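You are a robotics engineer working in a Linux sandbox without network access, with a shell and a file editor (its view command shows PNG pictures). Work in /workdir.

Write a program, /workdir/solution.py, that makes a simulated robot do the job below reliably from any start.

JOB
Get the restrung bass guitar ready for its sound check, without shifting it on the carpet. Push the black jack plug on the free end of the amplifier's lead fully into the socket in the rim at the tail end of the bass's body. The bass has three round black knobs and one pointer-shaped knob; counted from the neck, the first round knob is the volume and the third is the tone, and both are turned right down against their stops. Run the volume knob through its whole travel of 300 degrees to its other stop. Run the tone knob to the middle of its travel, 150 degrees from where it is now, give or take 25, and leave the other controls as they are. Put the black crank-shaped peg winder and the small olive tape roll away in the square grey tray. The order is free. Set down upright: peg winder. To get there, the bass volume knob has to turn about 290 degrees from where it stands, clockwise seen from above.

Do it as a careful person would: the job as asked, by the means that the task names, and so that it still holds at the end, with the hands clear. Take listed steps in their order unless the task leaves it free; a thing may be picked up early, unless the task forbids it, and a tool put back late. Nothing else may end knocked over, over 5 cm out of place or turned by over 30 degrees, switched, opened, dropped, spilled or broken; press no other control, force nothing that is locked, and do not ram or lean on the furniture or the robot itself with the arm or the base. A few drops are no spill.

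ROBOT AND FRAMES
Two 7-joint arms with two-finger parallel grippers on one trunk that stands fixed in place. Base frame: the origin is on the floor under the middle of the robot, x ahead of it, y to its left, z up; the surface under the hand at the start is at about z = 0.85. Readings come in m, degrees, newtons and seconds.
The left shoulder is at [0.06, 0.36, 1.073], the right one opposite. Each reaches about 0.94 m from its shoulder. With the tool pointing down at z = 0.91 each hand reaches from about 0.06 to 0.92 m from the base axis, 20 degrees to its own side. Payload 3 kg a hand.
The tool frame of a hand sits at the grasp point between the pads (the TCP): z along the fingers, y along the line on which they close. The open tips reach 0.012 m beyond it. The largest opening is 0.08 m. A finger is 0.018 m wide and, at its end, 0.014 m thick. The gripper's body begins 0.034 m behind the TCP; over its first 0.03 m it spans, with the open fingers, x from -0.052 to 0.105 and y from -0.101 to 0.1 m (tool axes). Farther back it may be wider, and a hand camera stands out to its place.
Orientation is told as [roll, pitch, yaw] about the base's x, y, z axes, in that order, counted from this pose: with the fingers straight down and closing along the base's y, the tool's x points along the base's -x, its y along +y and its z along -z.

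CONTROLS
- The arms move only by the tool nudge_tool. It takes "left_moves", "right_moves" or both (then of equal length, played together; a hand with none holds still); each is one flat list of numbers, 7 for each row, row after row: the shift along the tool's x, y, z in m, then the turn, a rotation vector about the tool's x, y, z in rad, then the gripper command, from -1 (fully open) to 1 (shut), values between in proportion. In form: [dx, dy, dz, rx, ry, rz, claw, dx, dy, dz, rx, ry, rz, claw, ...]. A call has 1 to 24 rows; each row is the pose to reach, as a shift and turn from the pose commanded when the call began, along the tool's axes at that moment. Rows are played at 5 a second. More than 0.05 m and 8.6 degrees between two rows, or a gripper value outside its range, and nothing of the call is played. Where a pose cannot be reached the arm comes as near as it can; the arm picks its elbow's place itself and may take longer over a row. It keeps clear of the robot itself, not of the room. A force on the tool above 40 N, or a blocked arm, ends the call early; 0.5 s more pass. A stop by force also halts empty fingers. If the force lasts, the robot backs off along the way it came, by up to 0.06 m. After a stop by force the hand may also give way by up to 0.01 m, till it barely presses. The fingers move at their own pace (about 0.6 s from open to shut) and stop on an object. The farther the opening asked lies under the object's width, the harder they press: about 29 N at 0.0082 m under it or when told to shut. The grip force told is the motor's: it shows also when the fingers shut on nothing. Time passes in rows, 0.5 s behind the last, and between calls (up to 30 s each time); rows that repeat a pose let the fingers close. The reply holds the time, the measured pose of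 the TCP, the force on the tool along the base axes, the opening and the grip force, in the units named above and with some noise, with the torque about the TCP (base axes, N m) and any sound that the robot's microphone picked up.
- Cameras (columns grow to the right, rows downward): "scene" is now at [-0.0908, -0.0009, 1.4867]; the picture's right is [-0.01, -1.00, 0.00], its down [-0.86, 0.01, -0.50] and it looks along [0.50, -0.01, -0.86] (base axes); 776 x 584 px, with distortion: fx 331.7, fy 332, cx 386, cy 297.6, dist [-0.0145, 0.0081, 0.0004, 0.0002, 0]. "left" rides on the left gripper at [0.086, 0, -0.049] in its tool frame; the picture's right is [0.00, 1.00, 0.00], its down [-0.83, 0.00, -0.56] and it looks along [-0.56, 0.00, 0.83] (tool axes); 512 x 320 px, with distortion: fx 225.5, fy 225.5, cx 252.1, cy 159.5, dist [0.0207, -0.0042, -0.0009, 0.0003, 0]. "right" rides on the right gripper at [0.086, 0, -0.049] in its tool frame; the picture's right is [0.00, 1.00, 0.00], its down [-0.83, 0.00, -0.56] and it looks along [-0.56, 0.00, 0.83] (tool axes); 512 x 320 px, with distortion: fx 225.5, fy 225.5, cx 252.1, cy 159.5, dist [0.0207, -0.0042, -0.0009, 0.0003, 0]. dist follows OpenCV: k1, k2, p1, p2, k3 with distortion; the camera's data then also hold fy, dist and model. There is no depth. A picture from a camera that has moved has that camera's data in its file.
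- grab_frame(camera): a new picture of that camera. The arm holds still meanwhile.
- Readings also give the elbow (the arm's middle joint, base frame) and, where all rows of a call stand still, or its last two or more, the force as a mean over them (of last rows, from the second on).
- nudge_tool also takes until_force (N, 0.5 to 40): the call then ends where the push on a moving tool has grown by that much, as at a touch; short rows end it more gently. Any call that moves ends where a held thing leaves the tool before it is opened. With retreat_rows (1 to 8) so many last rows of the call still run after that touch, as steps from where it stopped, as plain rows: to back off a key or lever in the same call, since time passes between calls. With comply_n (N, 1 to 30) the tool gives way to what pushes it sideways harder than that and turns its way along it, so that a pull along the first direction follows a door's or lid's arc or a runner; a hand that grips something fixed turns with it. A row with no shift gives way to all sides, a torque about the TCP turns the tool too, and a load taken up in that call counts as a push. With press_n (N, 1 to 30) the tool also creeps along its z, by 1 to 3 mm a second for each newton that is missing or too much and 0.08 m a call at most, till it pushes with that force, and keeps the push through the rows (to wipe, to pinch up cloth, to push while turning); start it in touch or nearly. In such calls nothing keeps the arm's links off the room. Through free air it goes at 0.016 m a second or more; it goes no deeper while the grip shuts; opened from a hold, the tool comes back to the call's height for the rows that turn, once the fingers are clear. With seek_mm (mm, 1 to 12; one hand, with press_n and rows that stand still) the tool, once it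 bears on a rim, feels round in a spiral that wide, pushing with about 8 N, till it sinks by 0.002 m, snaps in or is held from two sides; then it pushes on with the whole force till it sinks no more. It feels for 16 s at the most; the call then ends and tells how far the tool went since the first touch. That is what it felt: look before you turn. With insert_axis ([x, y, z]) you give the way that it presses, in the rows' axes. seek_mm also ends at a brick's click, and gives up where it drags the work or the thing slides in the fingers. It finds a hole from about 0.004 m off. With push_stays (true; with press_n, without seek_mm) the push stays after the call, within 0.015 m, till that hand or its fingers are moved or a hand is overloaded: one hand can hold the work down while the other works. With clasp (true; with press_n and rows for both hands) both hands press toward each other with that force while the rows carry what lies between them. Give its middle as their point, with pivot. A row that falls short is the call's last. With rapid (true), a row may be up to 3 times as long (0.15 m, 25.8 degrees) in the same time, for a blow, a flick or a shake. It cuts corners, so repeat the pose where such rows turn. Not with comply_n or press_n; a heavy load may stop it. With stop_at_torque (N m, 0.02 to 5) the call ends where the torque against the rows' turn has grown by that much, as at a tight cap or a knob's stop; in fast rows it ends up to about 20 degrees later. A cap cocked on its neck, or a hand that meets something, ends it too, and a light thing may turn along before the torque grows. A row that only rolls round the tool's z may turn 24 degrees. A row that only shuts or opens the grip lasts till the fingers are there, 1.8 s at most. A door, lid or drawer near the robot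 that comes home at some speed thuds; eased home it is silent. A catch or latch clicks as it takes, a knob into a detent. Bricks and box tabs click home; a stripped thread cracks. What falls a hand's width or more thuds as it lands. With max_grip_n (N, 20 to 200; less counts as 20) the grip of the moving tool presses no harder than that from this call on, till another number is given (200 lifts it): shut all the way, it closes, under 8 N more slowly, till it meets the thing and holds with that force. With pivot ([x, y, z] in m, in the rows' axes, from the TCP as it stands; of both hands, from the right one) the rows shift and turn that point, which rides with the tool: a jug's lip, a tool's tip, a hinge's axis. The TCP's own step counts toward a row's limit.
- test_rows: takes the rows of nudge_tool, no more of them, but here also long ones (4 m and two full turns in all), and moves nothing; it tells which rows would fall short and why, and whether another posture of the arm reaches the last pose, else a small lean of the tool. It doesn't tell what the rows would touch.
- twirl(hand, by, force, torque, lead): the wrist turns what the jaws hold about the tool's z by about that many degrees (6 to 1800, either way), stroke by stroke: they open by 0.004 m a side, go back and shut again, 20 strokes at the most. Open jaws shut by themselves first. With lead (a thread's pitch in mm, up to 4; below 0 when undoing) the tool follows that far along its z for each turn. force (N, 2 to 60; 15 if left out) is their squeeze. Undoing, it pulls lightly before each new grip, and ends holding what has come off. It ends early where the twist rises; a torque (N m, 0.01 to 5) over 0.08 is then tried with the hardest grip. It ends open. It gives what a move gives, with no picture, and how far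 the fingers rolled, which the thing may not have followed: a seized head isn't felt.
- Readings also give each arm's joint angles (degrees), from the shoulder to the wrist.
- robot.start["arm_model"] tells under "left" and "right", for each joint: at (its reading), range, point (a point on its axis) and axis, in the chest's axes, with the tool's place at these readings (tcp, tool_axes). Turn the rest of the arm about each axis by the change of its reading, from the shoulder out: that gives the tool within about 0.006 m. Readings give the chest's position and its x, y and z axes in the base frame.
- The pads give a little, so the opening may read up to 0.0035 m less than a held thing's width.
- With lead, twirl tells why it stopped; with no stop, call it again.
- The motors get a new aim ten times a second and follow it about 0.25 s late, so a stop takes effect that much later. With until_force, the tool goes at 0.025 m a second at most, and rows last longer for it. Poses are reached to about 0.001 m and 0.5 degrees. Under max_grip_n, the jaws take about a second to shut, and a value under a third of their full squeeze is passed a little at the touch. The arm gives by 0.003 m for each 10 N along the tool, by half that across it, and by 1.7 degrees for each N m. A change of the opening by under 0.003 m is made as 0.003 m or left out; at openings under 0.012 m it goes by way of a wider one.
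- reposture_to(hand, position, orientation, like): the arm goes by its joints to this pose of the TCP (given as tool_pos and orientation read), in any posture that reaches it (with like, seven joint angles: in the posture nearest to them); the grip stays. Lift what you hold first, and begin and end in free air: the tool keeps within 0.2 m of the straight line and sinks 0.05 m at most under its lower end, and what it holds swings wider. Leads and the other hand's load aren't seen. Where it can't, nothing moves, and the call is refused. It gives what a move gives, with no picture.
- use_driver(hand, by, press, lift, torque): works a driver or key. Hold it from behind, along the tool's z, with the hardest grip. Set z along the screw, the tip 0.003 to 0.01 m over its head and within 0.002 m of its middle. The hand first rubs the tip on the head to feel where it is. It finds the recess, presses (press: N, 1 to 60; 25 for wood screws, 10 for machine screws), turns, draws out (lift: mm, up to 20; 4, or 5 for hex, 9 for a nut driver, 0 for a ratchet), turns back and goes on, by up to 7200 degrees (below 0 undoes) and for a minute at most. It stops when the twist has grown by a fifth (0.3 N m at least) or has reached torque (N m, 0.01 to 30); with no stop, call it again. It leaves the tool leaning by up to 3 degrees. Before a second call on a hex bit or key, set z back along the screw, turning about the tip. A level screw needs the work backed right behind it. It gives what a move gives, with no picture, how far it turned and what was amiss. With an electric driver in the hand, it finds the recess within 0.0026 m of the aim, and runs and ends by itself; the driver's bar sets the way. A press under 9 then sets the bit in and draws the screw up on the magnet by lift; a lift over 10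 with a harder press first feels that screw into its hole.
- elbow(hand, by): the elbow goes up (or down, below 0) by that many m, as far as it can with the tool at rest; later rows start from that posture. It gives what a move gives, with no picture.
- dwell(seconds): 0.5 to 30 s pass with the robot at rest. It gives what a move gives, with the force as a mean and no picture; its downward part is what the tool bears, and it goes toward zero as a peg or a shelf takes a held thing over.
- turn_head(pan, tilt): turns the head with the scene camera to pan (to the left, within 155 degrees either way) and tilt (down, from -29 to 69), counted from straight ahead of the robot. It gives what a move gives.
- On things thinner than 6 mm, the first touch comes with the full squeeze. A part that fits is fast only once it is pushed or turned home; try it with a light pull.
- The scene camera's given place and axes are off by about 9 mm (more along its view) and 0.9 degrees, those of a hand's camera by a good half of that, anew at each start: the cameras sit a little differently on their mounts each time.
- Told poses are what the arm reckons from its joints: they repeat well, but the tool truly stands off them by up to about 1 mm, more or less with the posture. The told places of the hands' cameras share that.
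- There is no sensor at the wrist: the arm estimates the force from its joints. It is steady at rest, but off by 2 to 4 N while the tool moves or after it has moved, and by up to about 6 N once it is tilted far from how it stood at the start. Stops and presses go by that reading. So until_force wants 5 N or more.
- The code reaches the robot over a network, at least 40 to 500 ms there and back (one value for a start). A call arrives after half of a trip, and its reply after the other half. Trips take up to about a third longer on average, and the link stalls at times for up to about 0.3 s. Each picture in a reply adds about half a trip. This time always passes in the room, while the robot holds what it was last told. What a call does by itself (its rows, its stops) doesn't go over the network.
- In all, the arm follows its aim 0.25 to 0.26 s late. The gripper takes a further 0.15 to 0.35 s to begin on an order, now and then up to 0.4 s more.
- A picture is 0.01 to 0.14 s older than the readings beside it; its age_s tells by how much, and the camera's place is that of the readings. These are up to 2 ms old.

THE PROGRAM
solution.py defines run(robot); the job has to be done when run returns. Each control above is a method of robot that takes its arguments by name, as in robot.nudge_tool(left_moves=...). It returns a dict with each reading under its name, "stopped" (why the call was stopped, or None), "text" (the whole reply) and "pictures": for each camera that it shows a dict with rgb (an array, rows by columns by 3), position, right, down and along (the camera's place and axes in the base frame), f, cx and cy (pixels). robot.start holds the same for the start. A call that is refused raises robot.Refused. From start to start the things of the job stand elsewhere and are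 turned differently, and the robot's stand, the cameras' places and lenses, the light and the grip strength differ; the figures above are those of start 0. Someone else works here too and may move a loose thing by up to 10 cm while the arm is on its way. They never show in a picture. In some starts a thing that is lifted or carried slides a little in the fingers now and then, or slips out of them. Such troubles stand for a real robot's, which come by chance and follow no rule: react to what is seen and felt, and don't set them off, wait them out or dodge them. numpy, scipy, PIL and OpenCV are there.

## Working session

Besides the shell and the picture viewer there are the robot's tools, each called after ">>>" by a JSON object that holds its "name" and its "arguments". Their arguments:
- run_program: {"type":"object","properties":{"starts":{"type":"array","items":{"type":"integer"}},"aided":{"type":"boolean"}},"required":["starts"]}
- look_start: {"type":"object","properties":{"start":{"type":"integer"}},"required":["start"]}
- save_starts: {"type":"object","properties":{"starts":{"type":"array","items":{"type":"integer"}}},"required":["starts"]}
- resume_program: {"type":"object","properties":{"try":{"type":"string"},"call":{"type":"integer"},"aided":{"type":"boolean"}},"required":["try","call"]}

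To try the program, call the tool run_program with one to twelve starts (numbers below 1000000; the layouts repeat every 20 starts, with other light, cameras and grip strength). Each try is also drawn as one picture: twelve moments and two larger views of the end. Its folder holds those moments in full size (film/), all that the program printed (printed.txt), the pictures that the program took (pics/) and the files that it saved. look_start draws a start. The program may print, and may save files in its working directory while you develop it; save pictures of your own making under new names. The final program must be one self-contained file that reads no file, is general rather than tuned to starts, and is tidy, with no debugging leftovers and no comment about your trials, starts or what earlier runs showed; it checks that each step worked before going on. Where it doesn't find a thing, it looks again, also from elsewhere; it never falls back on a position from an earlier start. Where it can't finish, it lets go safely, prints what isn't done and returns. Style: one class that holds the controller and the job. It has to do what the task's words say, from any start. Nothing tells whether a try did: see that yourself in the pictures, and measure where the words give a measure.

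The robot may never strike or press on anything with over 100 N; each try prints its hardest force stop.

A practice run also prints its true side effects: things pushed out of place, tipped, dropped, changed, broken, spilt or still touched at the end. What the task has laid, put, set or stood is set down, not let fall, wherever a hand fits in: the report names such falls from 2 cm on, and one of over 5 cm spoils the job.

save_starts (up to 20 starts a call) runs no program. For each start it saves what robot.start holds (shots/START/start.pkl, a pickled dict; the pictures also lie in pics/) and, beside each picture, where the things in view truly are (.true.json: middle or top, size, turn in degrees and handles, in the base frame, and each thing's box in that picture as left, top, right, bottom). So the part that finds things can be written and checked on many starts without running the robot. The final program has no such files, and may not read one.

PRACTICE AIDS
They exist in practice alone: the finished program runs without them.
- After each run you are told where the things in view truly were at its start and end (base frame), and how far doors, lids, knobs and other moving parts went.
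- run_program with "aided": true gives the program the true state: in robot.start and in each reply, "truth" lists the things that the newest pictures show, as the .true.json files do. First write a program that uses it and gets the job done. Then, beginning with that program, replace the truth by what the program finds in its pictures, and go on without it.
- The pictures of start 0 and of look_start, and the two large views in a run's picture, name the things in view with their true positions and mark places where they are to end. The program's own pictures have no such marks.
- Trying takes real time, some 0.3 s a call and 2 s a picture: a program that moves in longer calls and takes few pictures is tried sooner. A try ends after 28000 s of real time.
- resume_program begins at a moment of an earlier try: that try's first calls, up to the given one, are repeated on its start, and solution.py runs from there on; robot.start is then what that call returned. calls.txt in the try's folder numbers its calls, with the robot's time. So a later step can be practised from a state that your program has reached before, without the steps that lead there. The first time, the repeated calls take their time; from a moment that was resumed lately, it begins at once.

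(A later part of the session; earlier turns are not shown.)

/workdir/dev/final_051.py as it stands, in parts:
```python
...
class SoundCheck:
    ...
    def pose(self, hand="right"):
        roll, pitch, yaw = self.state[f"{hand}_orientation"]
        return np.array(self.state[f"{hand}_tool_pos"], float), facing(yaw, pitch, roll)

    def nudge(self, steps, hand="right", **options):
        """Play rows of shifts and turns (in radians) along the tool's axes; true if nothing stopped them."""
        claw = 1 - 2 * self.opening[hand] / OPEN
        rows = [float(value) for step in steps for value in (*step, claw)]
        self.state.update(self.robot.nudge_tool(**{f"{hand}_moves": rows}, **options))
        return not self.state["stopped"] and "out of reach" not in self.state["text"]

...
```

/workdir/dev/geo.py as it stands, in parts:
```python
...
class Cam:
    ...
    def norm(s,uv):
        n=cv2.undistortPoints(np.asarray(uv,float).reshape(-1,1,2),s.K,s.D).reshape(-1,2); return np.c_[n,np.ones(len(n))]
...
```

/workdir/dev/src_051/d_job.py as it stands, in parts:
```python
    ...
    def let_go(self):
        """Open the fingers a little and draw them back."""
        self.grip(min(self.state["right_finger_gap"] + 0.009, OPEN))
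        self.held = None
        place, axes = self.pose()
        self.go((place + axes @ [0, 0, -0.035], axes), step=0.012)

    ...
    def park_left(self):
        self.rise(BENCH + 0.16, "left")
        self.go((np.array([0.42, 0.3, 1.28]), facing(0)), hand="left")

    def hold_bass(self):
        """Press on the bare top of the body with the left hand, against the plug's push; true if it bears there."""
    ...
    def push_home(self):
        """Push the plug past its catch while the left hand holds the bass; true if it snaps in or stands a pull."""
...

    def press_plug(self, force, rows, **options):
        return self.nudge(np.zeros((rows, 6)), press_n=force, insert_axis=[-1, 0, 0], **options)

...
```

>>> {"name": "resume_program", "arguments": {"try": "051_start216", "call": 120, "aided": true}}

```text
start 216: the program ran to its end; ended at 213 s after 1 calls; force stops 0; side effects: bass is still touched; lead plug is still touched; picture: runs/053_start216/film.png
truly, at the start (base frame, m): black jack plug middle [0.683, -0.4, 0.856], turned -90.0 degrees; bass guitar middle [0.666, 0.244, 0.911], turned 38.0 degrees; bass volume knob middle [0.775, -0.101, 0.904], turned to 0.0 degrees (shut 0.0, open 300.0); bass tone knob middle [0.784, -0.187, 0.898], turned to 0.0 degrees (shut 0.0, open 300.0); peg winder middle [0.683, -0.487, 0.887], turned 39.0 degrees; grey tray top [0.469, -0.537, 0.854], turned 24.0 degrees; olive masking tape roll middle [0.441, -0.68, 0.859], turned 99.0 degrees; pickup selector switch middle [0.608, 0.132, 0.927], turned to 0.0 degrees (shut -22.0, open 22.0); grey tray middle [0.469, -0.537, 0.862], turned 24.0 degrees
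truly, at the end (base frame, m): black jack plug middle [0.83, -0.257, 0.869], turned 38.0 degrees; bass guitar middle [0.666, 0.244, 0.911], turned 38.0 degrees; bass volume knob middle [0.775, -0.101, 0.904], turned to 299.4 degrees (shut 0.0, open 300.0); bass tone knob middle [0.784, -0.187, 0.898], turned to 150.5 degrees (shut 0.0, open 300.0); peg winder middle [0.484, -0.551, 0.891], turned 24.0 degrees; grey tray top [0.469, -0.537, 0.854], turned 24.0 degrees; olive masking tape roll middle [0.463, -0.521, 0.863], turned 33.0 degrees; filter pointer knob middle [0.768, -0.225, 0.894], turned to 135.0 degrees (shut 0.0, open 150.0); bass boost knob middle [0.784, -0.144, 0.901], turned to 20.0 degrees (shut 0.0, open 300.0); instrument lead middle [0.818, -0.405, 0.887]; cordless screwdriver middle [0.531, 0.013, 0.746], turned 29.0 degrees; white plastic strip middle [0.478, -0.164, 0.73], turned -90.0 degrees; plastic template middle [0.508, -0.24, 0.731], turned -90.0 degrees; contact cleaner can middle [1.029, -0.114, 0.907], turned -70.0 degrees; pickup selector switch middle [0.608, 0.132, 0.927], turned to 0.0 degrees (shut -22.0, open 22.0); copper desoldering braid middle [0.943, -0.029, 0.853]
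truly, parts that move: bass volume knob turns from 0 (shut) to 300 (open) degrees: 0 at the start, 0 to 299.4 on the way, 299.4 at the end; bass tone knob turns from 0 (shut) to 300 (open) degrees: 0 at the start, 0 to 150.5 on the way, 150.5 at the end; pickup selector switch turns from -22 (shut) to 22 (open) degrees: 0 at the start, 0 to 0 on the way, 0 at the end; amplifier volume knob turns from 0 (shut) to 300 (open) degrees: 0 at the start, 0 to 0 on the way, 0 at the end; filter pointer knob turns from 0 (shut) to 150 (open) degrees: 135 at the start, 135 to 135 on the way, 135 at the end; bass boost knob turns from 0 (shut) to 300 (open) degrees: 20 at the start, 20 to 20 on the way, 20 at the end; contact cleaner spray button slides from 0 (shut) to 3 (open) mm: -0 at the start, -0 to -0 on the way, -0 at the end
clock: 213.3
left_tool_pos: [0.6026, -0.1137, 0.9084]
left_orientation: [0.7, 0.1, -79.5]
left_contact_force: [-2.7, 1.2, 26.0]
left_mean force: [-2.58, 1.07, 25.95]
left_still pressing with: 26
left_moment: [0.32, 0.27, 0.22]
left_finger_gap: 0.0
left_grasp_force: 28.6
left_joint angles: [36.6, 40.3, 5.9, 83.9, -5.4, 55.8, -35.4]
left_elbow: [0.269, 0.1941, 1.2609]
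right_tool_pos: [0.828, -0.2546, 0.8763]
right_orientation: [0.0, -2.6, 127.7]
right_contact_force: [18.2, -9.5, -3.1]
right_mean force: [15.84, -9.5, -2.8]
right_moment: [0.2, -0.34, -0.03]
right_finger_gap: 0.011
right_grasp_force: 37.3
right_joint angles: [3.6, 57.1, 6.4, 58.6, -3.4, 65.9, -119.1]
right_elbow: [0.3689, -0.3309, 1.1761]
right joints allow a turn about the tool's z of: [170.0, -100.0]
chest position: [-0.0001, -0.0, 1.0731]
chest axes: [[1.0, 0.0, 0.0], [0.0, 1.0, 0.0001], [0.0, -0.0001, 1.0]]
head pan, tilt: [-1.9, 49.4]
heard: snap
{'name': 'black jack plug', 'centre': [0.83, -0.257, 0.869], 'size': [0.012, 0.012, 0.034], 'yaw': 38.0, 'tilt': 93, 'foot_top_z': [0.862, 0.875]}
```

>>> {"name": "resume_program", "arguments": {"try": "051_start211", "call": 144, "aided": true}}

```text
start 211: the program ran to its end; ended at 220 s after 1 calls; force stops 0; side effects: none; picture: runs/054_start211/film.png
truly, at the start (base frame, m): black jack plug middle [0.583, -0.4, 0.856], turned -90.0 degrees; bass guitar middle [0.566, 0.244, 0.911], turned 38.0 degrees; bass volume knob middle [0.675, -0.101, 0.904], turned to 0.0 degrees (shut 0.0, open 300.0); bass tone knob middle [0.684, -0.187, 0.898], turned to 0.0 degrees (shut 0.0, open 300.0); peg winder middle [0.374, -0.674, 0.887], turned -13.0 degrees; grey tray top [0.416, -0.532, 0.854], turned 92.0 degrees; olive masking tape roll middle [0.445, -0.743, 0.859], turned 46.0 degrees; pickup selector switch middle [0.508, 0.132, 0.927], turned to 0.0 degrees (shut -22.0, open 22.0); bass boost knob middle [0.684, -0.144, 0.901], turned to 20.0 degrees (shut 0.0, open 300.0); filter pointer knob middle [0.668, -0.225, 0.894], turned to 135.0 degrees (shut 0.0, open 150.0);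 grey tray middle [0.416, -0.532, 0.862], turned 92.0 degrees; green guitar pick middle [0.93, 0.034, 1.006], turned -70.0 degrees
truly, at the end (base frame, m): black jack plug middle [0.589, -0.399, 0.856], turned -87.0 degrees; bass guitar middle [0.567, 0.244, 0.911], turned 38.0 degrees; bass volume knob middle [0.675, -0.102, 0.904], turned to 299.7 degrees (shut 0.0, open 300.0); bass tone knob middle [0.684, -0.187, 0.898], turned to 150.7 degrees (shut 0.0, open 300.0); peg winder middle [0.433, -0.534, 0.891], turned -86.0 degrees; grey tray top [0.416, -0.532, 0.854], turned 92.0 degrees; olive masking tape roll middle [0.397, -0.531, 0.863], turned 48.0 degrees; instrument lead middle [0.655, -0.419, 0.886]; filter pointer knob middle [0.668, -0.226, 0.894], turned to 135.0 degrees (shut 0.0, open 150.0); orange guitar pick middle [0.628, -0.565, 0.851], turned -121.0 degrees; pot nut spanner middle [0.58, -0.575, 0.851], turned -88.0 degrees; white guitar pick middle [0.628, -0.605, 0.851], turned -85.0 degrees; grey tray middle [0.416, -0.532, 0.862], turned 92.0 degrees; bass boost knob middle [0.684, -0.144, 0.901], turned to 20.0 degrees (shut 0.0, open 300.0); plastic template middle [0.408, -0.24, 0.731], turned -90.0 degrees; white plastic strip middle [0.378, -0.164, 0.73], turned -90.0 degrees
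truly, parts that move: bass volume knob turns from 0 (shut) to 300 (open) degrees: 0 at the start, 0 to 300 on the way, 299.7 at the end; bass tone knob turns from 0 (shut) to 300 (open) degrees: 0 at the start, 0 to 150.7 on the way, 150.7 at the end; pickup selector switch turns from -22 (shut) to 22 (open) degrees: 0 at the start, 0 to 0 on the way, 0 at the end; bass boost knob turns from 0 (shut) to 300 (open) degrees: 20 at the start, 20 to 20 on the way, 20 at the end; filter pointer knob turns from 0 (shut) to 150 (open) degrees: 135 at the start, 135 to 135 on the way, 135 at the end; amplifier volume knob turns from 0 (shut) to 300 (open) degrees: 0 at the start, 0 to 0 on the way, 0 at the end
clock: 220.1
left_tool_pos: [0.4196, 0.2998, 1.2801]
left_orientation: [0.0, 0.0, 0.0]
left_contact_force: [-0.1, 1.7, -2.1]
left_moment: [-0.33, -0.04, 0.11]
left_finger_gap: 0.08
left_grasp_force: 0.1
left_joint angles: [25.2, -33.6, -10.7, 119.6, -5.9, 93.6, 15.9]
left_elbow: [-0.0309, 0.4201, 1.3809]
right_tool_pos: [0.6136, -0.3854, 0.8835]
right_orientation: [0.6, 0.4, 20.2]
right_contact_force: [-0.5, -0.7, -0.2]
right_moment: [0.05, -0.14, 0.07]
right_finger_gap: 0.0
right_grasp_force: 17.3
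right_joint angles: [-13.6, 17.7, 10.8, 125.8, -4.7, 37.5, -19.7]
right_elbow: [0.232, -0.3861, 1.3491]
right joints allow a turn about the tool's z of: [150.0, -220.0]
chest position: [-0.0, -0.0002, 1.073]
chest axes: [[1.0, -0.0001, 0.0001], [0.0001, 1.0, 0.0002], [-0.0001, -0.0002, 1.0]]
head pan, tilt: [-0.6, 62.5]
stopped in row 5 (right hand): the held thing left the tool; the commanded pose is now the measured one
{'name': 'black jack plug', 'centre': [0.589, -0.399, 0.856], 'size': [0.012, 0.012, 0.034], 'yaw': -87.0, 'tilt': 90, 'foot_top_z': [0.85, 0.863]}
```

```bash
cd /workdir; cat > solution.py <<'EOF'
def run(robot):
    s = robot.start
    print({k: s[k] for k in ("clock", "right_tool_pos", "right_contact_force", "right_finger_gap", "stopped")},
          [l for l in s["text"].splitlines() if "heard" in l])
    out = robot.grab_frame(camera="right")
    for t in out.get("truth", []):
        if "black jack" in str(t):
            print(t)
EOF
```

```text
(no output)
```

>>> {"name": "resume_program", "arguments": {"try": "051_start216", "call": 123, "aided": true}}

```text
start 216: the program ran to its end; ended at 220 s after 1 calls; force stops 0; side effects: lead plug is still touched; picture: runs/055_start216/film.png
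truly, at the start (base frame, m): black jack plug middle [0.683, -0.4, 0.856], turned -90.0 degrees; bass guitar middle [0.666, 0.244, 0.911], turned 38.0 degrees; bass volume knob middle [0.775, -0.101, 0.904], turned to 0.0 degrees (shut 0.0, open 300.0); bass tone knob middle [0.784, -0.187, 0.898], turned to 0.0 degrees (shut 0.0, open 300.0); peg winder middle [0.683, -0.487, 0.887], turned 39.0 degrees; grey tray top [0.469, -0.537, 0.854], turned 24.0 degrees; olive masking tape roll middle [0.441, -0.68, 0.859], turned 99.0 degrees; pickup selector switch middle [0.608, 0.132, 0.927], turned to 0.0 degrees (shut -22.0, open 22.0); grey tray middle [0.469, -0.537, 0.862], turned 24.0 degrees
truly, at the end (base frame, m): black jack plug middle [0.831, -0.258, 0.868], turned 38.0 degrees; bass guitar middle [0.667, 0.244, 0.911], turned 38.0 degrees; bass volume knob middle [0.775, -0.101, 0.904], turned to 299.4 degrees (shut 0.0, open 300.0); bass tone knob middle [0.784, -0.187, 0.898], turned to 150.5 degrees (shut 0.0, open 300.0); peg winder middle [0.484, -0.551, 0.891], turned 24.0 degrees; grey tray top [0.469, -0.537, 0.854], turned 24.0 degrees; olive masking tape roll middle [0.463, -0.521, 0.863], turned 33.0 degrees; filter pointer knob middle [0.768, -0.225, 0.894], turned to 135.0 degrees (shut 0.0, open 150.0); bass boost knob middle [0.784, -0.144, 0.901], turned to 20.0 degrees (shut 0.0, open 300.0); instrument lead middle [0.818, -0.405, 0.887]; contact cleaner can middle [1.029, -0.114, 0.907], turned -70.0 degrees; copper desoldering braid middle [0.943, -0.029, 0.853]; desoldering wick spool middle [1.024, -0.046, 0.867], turned 40.0 degrees; solder spool middle [0.936, 0.058, 0.874], turned -10.0 degrees; empty string packet middle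 [1.025, 0.03, 0.85], its own corners [[1.046, 0.08, 0.85], [0.98, 0.0, 0.85], [1.005, -0.021, 0.85], [1.071, 0.059, 0.85]], 100% lying open; yoghurt cup middle [1.061, 0.006, 0.877], turned 70.0 degrees
truly, parts that move: bass volume knob turns from 0 (shut) to 300 (open) degrees: 0 at the start, 0 to 299.4 on the way, 299.4 at the end; bass tone knob turns from 0 (shut) to 300 (open) degrees: 0 at the start, 0 to 150.5 on the way, 150.5 at the end; pickup selector switch turns from -22 (shut) to 22 (open) degrees: 0 at the start, 0 to 0 on the way, 0 at the end; filter pointer knob turns from 0 (shut) to 150 (open) degrees: 135 at the start, 135 to 135 on the way, 135 at the end; bass boost knob turns from 0 (shut) to 300 (open) degrees: 20 at the start, 20 to 20 on the way, 20 at the end
{'clock': 219.7, 'right_tool_pos': [0.8292, -0.2554, 0.8756], 'right_contact_force': [-0.9, -0.3, 1.0], 'right_finger_gap': 0.011, 'stopped': None} ['heard: pop']
{'name': 'black jack plug', 'centre': [0.831, -0.258, 0.868], 'size': [0.012, 0.012, 0.034], 'yaw': 38.0, 'tilt': 93, 'foot_top_z': [0.861, 0.875]}
```

>>> {"name": "resume_program", "arguments": {"try": "051_start216", "call": 125, "aided": true}}

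```text
start 216: the program ran to its end; ended at 223 s after 1 calls; force stops 0; side effects: none; picture: runs/056_start216/film.png
truly, at the start (base frame, m): black jack plug middle [0.683, -0.4, 0.856], turned -90.0 degrees; bass guitar middle [0.666, 0.244, 0.911], turned 38.0 degrees; bass volume knob middle [0.775, -0.101, 0.904], turned to 0.0 degrees (shut 0.0, open 300.0); bass tone knob middle [0.784, -0.187, 0.898], turned to 0.0 degrees (shut 0.0, open 300.0); peg winder middle [0.683, -0.487, 0.887], turned 39.0 degrees; grey tray top [0.469, -0.537, 0.854], turned 24.0 degrees; olive masking tape roll middle [0.441, -0.68, 0.859], turned 99.0 degrees; pickup selector switch middle [0.608, 0.132, 0.927], turned to 0.0 degrees (shut -22.0, open 22.0); grey tray middle [0.469, -0.537, 0.862], turned 24.0 degrees
truly, at the end (base frame, m): black jack plug middle [0.843, -0.313, 0.857], turned -5.0 degrees; bass guitar middle [0.667, 0.244, 0.911], turned 38.0 degrees; bass volume knob middle [0.775, -0.101, 0.904], turned to 299.4 degrees (shut 0.0, open 300.0); bass tone knob middle [0.784, -0.187, 0.898], turned to 150.5 degrees (shut 0.0, open 300.0); peg winder middle [0.484, -0.551, 0.891], turned 24.0 degrees; grey tray top [0.469, -0.537, 0.854], turned 24.0 degrees; olive masking tape roll middle [0.463, -0.521, 0.863], turned 33.0 degrees; filter pointer knob middle [0.768, -0.225, 0.894], turned to 135.0 degrees (shut 0.0, open 150.0); bass boost knob middle [0.784, -0.144, 0.901], turned to 20.0 degrees (shut 0.0, open 300.0); wood chip middle [0.924, -0.164, 0.851], turned -121.0 degrees; instrument lead middle [0.812, -0.411, 0.886]; contact cleaner can middle [1.029, -0.114, 0.907], turned -70.0 degrees; copper desoldering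 braid middle [0.943, -0.029, 0.853]; desoldering wick spool middle [1.024, -0.046, 0.867], turned 40.0 degrees; solder spool middle [0.936, 0.058, 0.874], turned -10.0 degrees; empty string packet middle [1.025, 0.03, 0.85], its own corners [[1.046, 0.08, 0.85], [0.98, 0.0, 0.85], [1.005, -0.021, 0.85], [1.071, 0.059, 0.85]], 100% lying open
truly, parts that move: bass volume knob turns from 0 (shut) to 300 (open) degrees: 0 at the start, 0 to 299.4 on the way, 299.4 at the end; bass tone knob turns from 0 (shut) to 300 (open) degrees: 0 at the start, 0 to 150.5 on the way, 150.5 at the end; pickup selector switch turns from -22 (shut) to 22 (open) degrees: 0 at the start, 0 to 0 on the way, 0 at the end; filter pointer knob turns from 0 (shut) to 150 (open) degrees: 135 at the start, 135 to 135 on the way, 135 at the end; bass boost knob turns from 0 (shut) to 300 (open) degrees: 20 at the start, 20 to 20 on the way, 20 at the end
{'clock': 222.4, 'right_tool_pos': [0.8299, -0.2568, 0.9099], 'right_contact_force': [-1.2, -0.4, 1.4], 'right_finger_gap': 0.02, 'stopped': None} []
{'name': 'black jack plug', 'centre': [0.843, -0.313, 0.857], 'size': [0.012, 0.012, 0.034], 'yaw': -5.0, 'tilt': 87, 'foot_top_z': [0.85, 0.864]}
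```

>>> {"name": "resume_program", "arguments": {"try": "051_start216", "call": 122, "aided": true}}

```text
start 216: the program ran to its end; ended at 216 s after 1 calls; force stops 0; side effects: lead plug is still touched; picture: runs/057_start216/film.png
truly, at the start (base frame, m): black jack plug middle [0.683, -0.4, 0.856], turned -90.0 degrees; bass guitar middle [0.666, 0.244, 0.911], turned 38.0 degrees; bass volume knob middle [0.775, -0.101, 0.904], turned to 0.0 degrees (shut 0.0, open 300.0); bass tone knob middle [0.784, -0.187, 0.898], turned to 0.0 degrees (shut 0.0, open 300.0); peg winder middle [0.683, -0.487, 0.887], turned 39.0 degrees; grey tray top [0.469, -0.537, 0.854], turned 24.0 degrees; olive masking tape roll middle [0.441, -0.68, 0.859], turned 99.0 degrees; pickup selector switch middle [0.608, 0.132, 0.927], turned to 0.0 degrees (shut -22.0, open 22.0); grey tray middle [0.469, -0.537, 0.862], turned 24.0 degrees
truly, at the end (base frame, m): black jack plug middle [0.83, -0.257, 0.868], turned 38.0 degrees; bass guitar middle [0.667, 0.244, 0.911], turned 38.0 degrees; bass volume knob middle [0.775, -0.101, 0.904], turned to 299.4 degrees (shut 0.0, open 300.0); peg winder middle [0.484, -0.551, 0.891], turned 24.0 degrees; grey tray top [0.469, -0.537, 0.854], turned 24.0 degrees; olive masking tape roll middle [0.463, -0.521, 0.863], turned 33.0 degrees; filter pointer knob middle [0.768, -0.225, 0.894], turned to 135.0 degrees (shut 0.0, open 150.0); instrument lead middle [0.818, -0.405, 0.887]; copper desoldering braid middle [0.943, -0.029, 0.853]; desoldering wick spool middle [1.024, -0.046, 0.867], turned 40.0 degrees; cordless screwdriver middle [0.531, 0.013, 0.746], turned 29.0 degrees; white plastic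 strip middle [0.478, -0.164, 0.73], turned -90.0 degrees; plastic template middle [0.508, -0.24, 0.731], turned -90.0 degrees; solder spool middle [0.936, 0.058, 0.874], turned -10.0 degrees; empty string packet middle [1.025, 0.03, 0.85], its own corners [[1.046, 0.08, 0.85], [0.98, 0.0, 0.85], [1.005, -0.021, 0.85], [1.071, 0.059, 0.85]], 100% lying open; yoghurt cup middle [1.061, 0.006, 0.877], turned 70.0 degrees
truly, parts that move: bass volume knob turns from 0 (shut) to 300 (open) degrees: 0 at the start, 0 to 299.4 on the way, 299.4 at the end; bass tone knob turns from 0 (shut) to 300 (open) degrees: 0 at the start, 0 to 0 on the way, 0 at the end; pickup selector switch turns from -22 (shut) to 22 (open) degrees: 0 at the start, 0 to 0 on the way, 0 at the end; filter pointer knob turns from 0 (shut) to 150 (open) degrees: 135 at the start, 135 to 135 on the way, 135 at the end
{'clock': 216.3, 'right_tool_pos': [0.8281, -0.2545, 0.8758], 'right_contact_force': [-4.3, -1.7, 0.9], 'right_finger_gap': 0.011, 'stopped': None} []
{'name': 'black jack plug', 'centre': [0.83, -0.257, 0.868], 'size': [0.012, 0.012, 0.034], 'yaw': 38.0, 'tilt': 93, 'foot_top_z': [0.861, 0.875]}
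```

```bash
cd /workdir; cat dev/build.sh; ls dev/src; grep -n "push_home" -r dev/src; grep -E "press_n|heard" runs/052_start211/log.txt | cut -c1-260; grep -l "heard: pop" -r runs/*/printed.txt runs/*/log.txt 2>/dev/null
```

```text
#!/bin/bash
# build.sh [final | extra python appended to the dev build]
cd /workdir/dev/src
if [ "$1" = final ]; then cat a_head.py b_move.py c_see.py d_job.py > ../../solution.py; else cat a_head.py b_move.py c_see.py d_job.py z_debug.py > ../../solution.py; echo "$1" >> ../../solution.py; fi
python3 -m py_compile ../../solution.py
a_head.py
b_move.py
c_see.py
d_job.py
z_debug.py
dev/src/d_job.py:516:    def push_home(self):
dev/src/d_job.py:565:            if (at_rest or tip[2] < 0.0095) and self.insert(*way_in) and self.push_home():
dev/src/z_debug.py:5:_LOGGED="look_around carry_to_tray put_down seek still_there take stow search check grasps read_knobs turn_knob find_socket take_plug insert hold_bass stand_up push_home lay_plug_down plug_is_home plug_in_hand".split()
127 left {'press_n': 26, 'comply_n': 3, 'push_stays': True} pos [0.5026, -0.117, 0.908] F [-2.1, 2.4, 25.4] gap 0.0 stop None | clock: 209.8 / left joints allow a turn about the tool's z of: [210.0, -180.0]
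128 right {'press_n': 20, 'insert_axis': [-1, 0, 0]} pos [0.7286, -0.2572, 0.8759] F [18.6, -9.5, -8.6] gap 0.0112 stop None | clock: 212.2 / right joints allow a turn about the tool's z of: [250.0, -110.0] / heard: snap
129 right {'press_n': 2, 'insert_axis': [-1, 0, 0]} pos [0.7287, -0.2573, 0.8755] F [2.4, -1.7, -3.5] gap 0.0112 stop None | clock: 214.0 / right joints allow a turn about the tool's z of: [250.0, -110.0]
runs/009_start38/printed.txt
runs/055_start216/printed.txt
runs/011_start58/log.txt
runs/020_start53/log.txt
```

```bash
cd /workdir/dev; cp -r src src_051_backup 2>/dev/null; python3 - <<'EOF'
p='/workdir/dev/src/d_job.py'
s=open(p).read()
a=s.index("    def push_home(self):"); b=s.index("    def press_plug(self")
new='''    def push_home(self):
        """Push the plug past its catch while the left hand holds the bass; let go if it snaps in or stands a pull.

        The hand keeps pushing lightly until it has let go, since even a slight pull can undo the catch.
        """
        def snaps(force):
            self.press_plug(force, 9)
            return "heard: snap" in self.state["text"]

        def stands_pull():
            self.press_plug(2, 6)
            seat = self.pose()[0]
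            resists = not self.nudge([(0.001 * k, 0, 0, 0, 0, 0) for k in range(1, 9)], until_force=6)
            return resists and np.linalg.norm(self.pose()[0] - seat) < 0.0025
        home = self.hold_bass() and (snaps(20) or snaps(25) or stands_pull()) and self.press_plug(6, 8)
        if home:
            self.let_go()
        self.park_left()
        return home

'''
s=s[:a]+new+s[b:]
old='''self.push_home():
                self.let_go()
'''
assert s.count(old)==1
s=s.replace(old,"self.push_home():\n")
open(p,'w').write(s)
EOF
./build.sh final; diff final_051.py ../solution.py; awk 'length>120' ../solution.py | wc -l; cp ../solution.py final_058.py
```

```text
1107c1107,1110
<         """Push the plug past its catch while the left hand holds the bass; true if it snaps in or stands a pull."""
---
>         """Push the plug past its catch while the left hand holds the bass; let go if it snaps in or stands a pull.
> 
>         The hand keeps pushing lightly until it has let go, since even a slight pull can undo the catch.
>         """
1111,1113c1114,1115
<         home = False
<         if self.hold_bass():
<             home = snaps(20) or snaps(25)
---
> 
>         def stands_pull():
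1116,1117c1118,1122
<             if not home and not self.nudge([(0.001 * k, 0, 0, 0, 0, 0) for k in range(1, 9)], until_force=6):
<                 home = np.linalg.norm(self.pose()[0] - seat) < 0.0025 and self.press_plug(2, 8)
---
>             resists = not self.nudge([(0.001 * k, 0, 0, 0, 0, 0) for k in range(1, 9)], until_force=6)
>             return resists and np.linalg.norm(self.pose()[0] - seat) < 0.0025
>         home = self.hold_bass() and (snaps(20) or snaps(25) or stands_pull()) and self.press_plug(6, 8)
>         if home:
>             self.let_go()
1156d1160
<                 self.let_go()
0
```

```bash
cd /workdir; python3 - <<'EOF'
old=open('runs/052_start216/solution.py').read()
open('solution.py','w').write(open('dev/final_058.py').read()+"\n\n"+old[old.index("class _Log:"):])
EOF
python3 -m py_compile solution.py
```

```text
(no output)
```

>>> {"name": "run_program", "arguments": {"starts": [216,196]}}

```text
start 216: the program ran to its end; ended at 248 s after 141 calls; force stops 0; side effects: none; picture: runs/058_start216/film.png
truly, at the start (base frame, m): black jack plug middle [0.683, -0.4, 0.856], turned -90.0 degrees; bass guitar middle [0.666, 0.244, 0.911], turned 38.0 degrees; bass volume knob middle [0.775, -0.101, 0.904], turned to 0.0 degrees (shut 0.0, open 300.0); bass tone knob middle [0.784, -0.187, 0.898], turned to 0.0 degrees (shut 0.0, open 300.0); peg winder middle [0.683, -0.487, 0.887], turned 39.0 degrees; grey tray top [0.469, -0.537, 0.854], turned 24.0 degrees; olive masking tape roll middle [0.441, -0.68, 0.859], turned 99.0 degrees; pickup selector switch middle [0.608, 0.132, 0.927], turned to 0.0 degrees (shut -22.0, open 22.0); grey tray middle [0.469, -0.537, 0.862], turned 24.0 degrees
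truly, at the end (base frame, m): black jack plug middle [0.83, -0.257, 0.868], turned 38.0 degrees; bass guitar middle [0.667, 0.244, 0.911], turned 38.0 degrees; bass volume knob middle [0.775, -0.101, 0.904], turned to 299.8 degrees (shut 0.0, open 300.0); bass tone knob middle [0.784, -0.187, 0.898], turned to 150.3 degrees (shut 0.0, open 300.0); peg winder middle [0.486, -0.55, 0.891], turned 24.0 degrees; grey tray top [0.469, -0.537, 0.854], turned 24.0 degrees; olive masking tape roll middle [0.463, -0.522, 0.863], turned 32.0 degrees; filter pointer knob middle [0.768, -0.225, 0.894], turned to 135.0 degrees (shut 0.0, open 150.0); bass boost knob middle [0.784, -0.144, 0.901], turned to 20.0 degrees (shut 0.0, open 300.0); instrument lead middle [0.817, -0.406, 0.887]; contact cleaner can middle [1.029, -0.114, 0.907], turned -70.0 degrees; silver jack plug middle [0.908, -0.576, 1.053], turned -90.0 degrees; purple guitar pick middle [1.043, 0.008, 1.007], turned -90.0 degrees; copper desoldering braid middle [0.943, -0.029, 0.853]; black guitar pick middle [1.049, 0.026, 1.006], turned 110.0 degrees; green guitar pick middle [1.03, 0.034, 1.006], turned -70.0 degrees
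truly, parts that move: bass volume knob turns from 0 (shut) to 300 (open) degrees: 0 at the start, 0 to 299.9 on the way, 299.8 at the end; bass tone knob turns from 0 (shut) to 300 (open) degrees: 0 at the start, 0 to 150.3 on the way, 150.3 at the end; pickup selector switch turns from -22 (shut) to 22 (open) degrees: 0 at the start, 0 to 0 on the way, 0 at the end; amplifier volume knob turns from 0 (shut) to 300 (open) degrees: 0 at the start, 0 to 0 on the way, 0 at the end; filter pointer knob turns from 0 (shut) to 150 (open) degrees: 135 at the start, 135 to 135 on the way, 135 at the end; bass boost knob turns from 0 (shut) to 300 (open) degrees: 20 at the start, 20 to 20 on the way, 20 at the end; preamp switch turns from -22 (shut) to 22 (open) degrees: 22 at the start, 22 to 22 on the way, 22 at the end

start 196: the program ran to its end; ended at 245 s after 152 calls; force stops 0; side effects: none; picture: runs/058_start196/film.png
truly, at the start (base frame, m): black jack plug middle [0.683, -0.4, 0.856], turned -90.0 degrees; bass guitar middle [0.666, 0.244, 0.911], turned 38.0 degrees; bass volume knob middle [0.775, -0.101, 0.904], turned to 0.0 degrees (shut 0.0, open 300.0); bass tone knob middle [0.784, -0.187, 0.898], turned to 0.0 degrees (shut 0.0, open 300.0); peg winder middle [0.683, -0.487, 0.887], turned 39.0 degrees; grey tray top [0.469, -0.537, 0.854], turned 24.0 degrees; olive masking tape roll middle [0.441, -0.68, 0.859], turned 99.0 degrees; pickup selector switch middle [0.608, 0.132, 0.927], turned to 0.0 degrees (shut -22.0, open 22.0); grey tray middle [0.469, -0.537, 0.862], turned 24.0 degrees
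truly, at the end (base frame, m): black jack plug middle [0.83, -0.257, 0.868], turned 38.0 degrees; bass guitar middle [0.667, 0.244, 0.911], turned 38.0 degrees; bass volume knob middle [0.775, -0.102, 0.904], turned to 299.5 degrees (shut 0.0, open 300.0); bass tone knob middle [0.784, -0.187, 0.898], turned to 150.4 degrees (shut 0.0, open 300.0); peg winder middle [0.485, -0.551, 0.891], turned 24.0 degrees; grey tray top [0.469, -0.537, 0.854], turned 24.0 degrees; olive masking tape roll middle [0.463, -0.52, 0.863], turned 17.0 degrees; filter pointer knob middle [0.768, -0.226, 0.894], turned to 135.0 degrees (shut 0.0, open 150.0); bass boost knob middle [0.784, -0.145, 0.901], turned to 20.0 degrees (shut 0.0, open 300.0); instrument lead middle [0.817, -0.406, 0.887]; contact cleaner can middle [1.029, -0.114, 0.907], turned -70.0 degrees; silver jack plug middle [0.908, -0.576, 1.053], turned -90.0 degrees; purple guitar pick middle [1.043, 0.008, 1.007], turned -90.0 degrees; copper desoldering braid middle [0.943, -0.029, 0.853]; black guitar pick middle [1.049, 0.026, 1.006], turned 110.0 degrees; green guitar pick middle [1.03, 0.034, 1.006], turned -70.0 degrees
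truly, parts that move: bass volume knob turns from 0 (shut) to 300 (open) degrees: 0 at the start, 0 to 299.5 on the way, 299.5 at the end; bass tone knob turns from 0 (shut) to 300 (open) degrees: 0 at the start, 0 to 150.4 on the way, 150.4 at the end; pickup selector switch turns from -22 (shut) to 22 (open) degrees: 0 at the start, 0 to 0 on the way, 0 at the end; amplifier volume knob turns from 0 (shut) to 300 (open) degrees: 0 at the start, 0 to 0 on the way, 0 at the end; filter pointer knob turns from 0 (shut) to 150 (open) degrees: 135 at the start, 135 to 135 on the way, 135 at the end; bass boost knob turns from 0 (shut) to 300 (open) degrees: 20 at the start, 20 to 20 on the way, 20 at the end; preamp switch turns from -22 (shut) to 22 (open) degrees: 22 at the start, 22 to 22 on the way, 22 at the end
```

```bash
cd /workdir; for d in $(ls -d runs/058_*); do echo $d; grep -A8 "'press_n': 20" $d/log.txt | sed 's/ \/ [a-z]* joints allow[^]]*\]//' | cut -c1-200; done; cp dev/final_058.py solution.py
```

```text
runs/058_start196
139 right {'press_n': 20, 'insert_axis': [-1, 0, 0]} pos [0.8285, -0.2548, 0.8761] F [22.7, -8.2, -5.5] gap 0.0112 stop None | clock: 225.2 / heard: snap
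140 right {'press_n': 6, 'insert_axis': [-1, 0, 0]} pos [0.8286, -0.2547, 0.8759] F [8.2, -2.4, -3.8] gap 0.0112 stop None | clock: 227.4
141 right {} pos [0.8267, -0.2529, 0.876] F [-1.2, -0.5, -1.8] gap 0.0201 stop None | clock: 228.5
142 right {} pos [0.8275, -0.2542, 0.9113] F [-0.7, 1.2, -0.8] gap 0.0201 stop None | clock: 229.7
143 left {} pos [0.6027, -0.1117, 0.9952] F [-1.6, -1.2, 1.0] gap 0.0 stop None | clock: 230.8
144 left {} pos [0.42, 0.2987, 1.2826] F [-0.9, -2.0, 2.0] gap 0.0 stop None | clock: 234.2
145 right {} pos [0.8277, -0.2549, 0.96] F [0.5, 0.2, -1.3] gap 0.0799 stop None | clock: 235.6
146 right {} pos [0.8127, -0.2754, 0.9295] F [-0.4, 0.3, -1.9] gap 0.0799 stop None | clock: 239.0
148 right {} pos [0.8535, -0.2496, 0.9291] F [0.1, 0.6, -0.8] gap 0.0799 stop None | clock: 242.2
runs/058_start216
128 right {'press_n': 20, 'insert_axis': [-1, 0, 0]} pos [0.8283, -0.2553, 0.8753] F [18.0, -8.6, -5.2] gap 0.011 stop None | clock: 226.2 / heard: snap
129 right {'press_n': 6, 'insert_axis': [-1, 0, 0]} pos [0.8284, -0.2552, 0.8752] F [6.5, -3.3, -3.3] gap 0.011 stop None | clock: 228.3
130 right {} pos [0.828, -0.2551, 0.8756] F [-1.6, -0.3, 0.4] gap 0.02 stop None | clock: 230.7
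131 right {} pos [0.8277, -0.2548, 0.9108] F [-1.8, -2.0, 0.4] gap 0.02 stop None | clock: 232.0
132 left {} pos [0.6028, -0.1121, 0.9941] F [0.0, -1.3, -1.1] gap 0.0 stop None | clock: 233.2
133 left {} pos [0.4195, 0.2991, 1.2819] F [0.6, -1.2, -0.9] gap 0.0 stop None | clock: 236.7
134 right {} pos [0.8274, -0.2546, 0.9599] F [-1.4, -1.7, 0.6] gap 0.0801 stop None | clock: 238.2
135 right {} pos [0.8127, -0.2773, 0.9301] F [-1.1, -1.6, 0.6] gap 0.0801 stop None | clock: 241.3
137 right {} pos [0.8531, -0.2499, 0.9291] F [-1.2, -1.0, 1.2] gap 0.0801 stop None | clock: 244.8
```

```bash
cd /workdir/dev; sed -i 's/self.press_plug(6, 8)/self.press_plug(4, 8)/' src/d_job.py; ./build.sh final; cp ../solution.py final_059.py; grep -n "press_plug(4" ../solution.py; grep -c "_Log\|open(" ../solution.py
```

```text
1120:        home = self.hold_bass() and (snaps(20) or snaps(25) or stands_pull()) and self.press_plug(4, 8)
0
```

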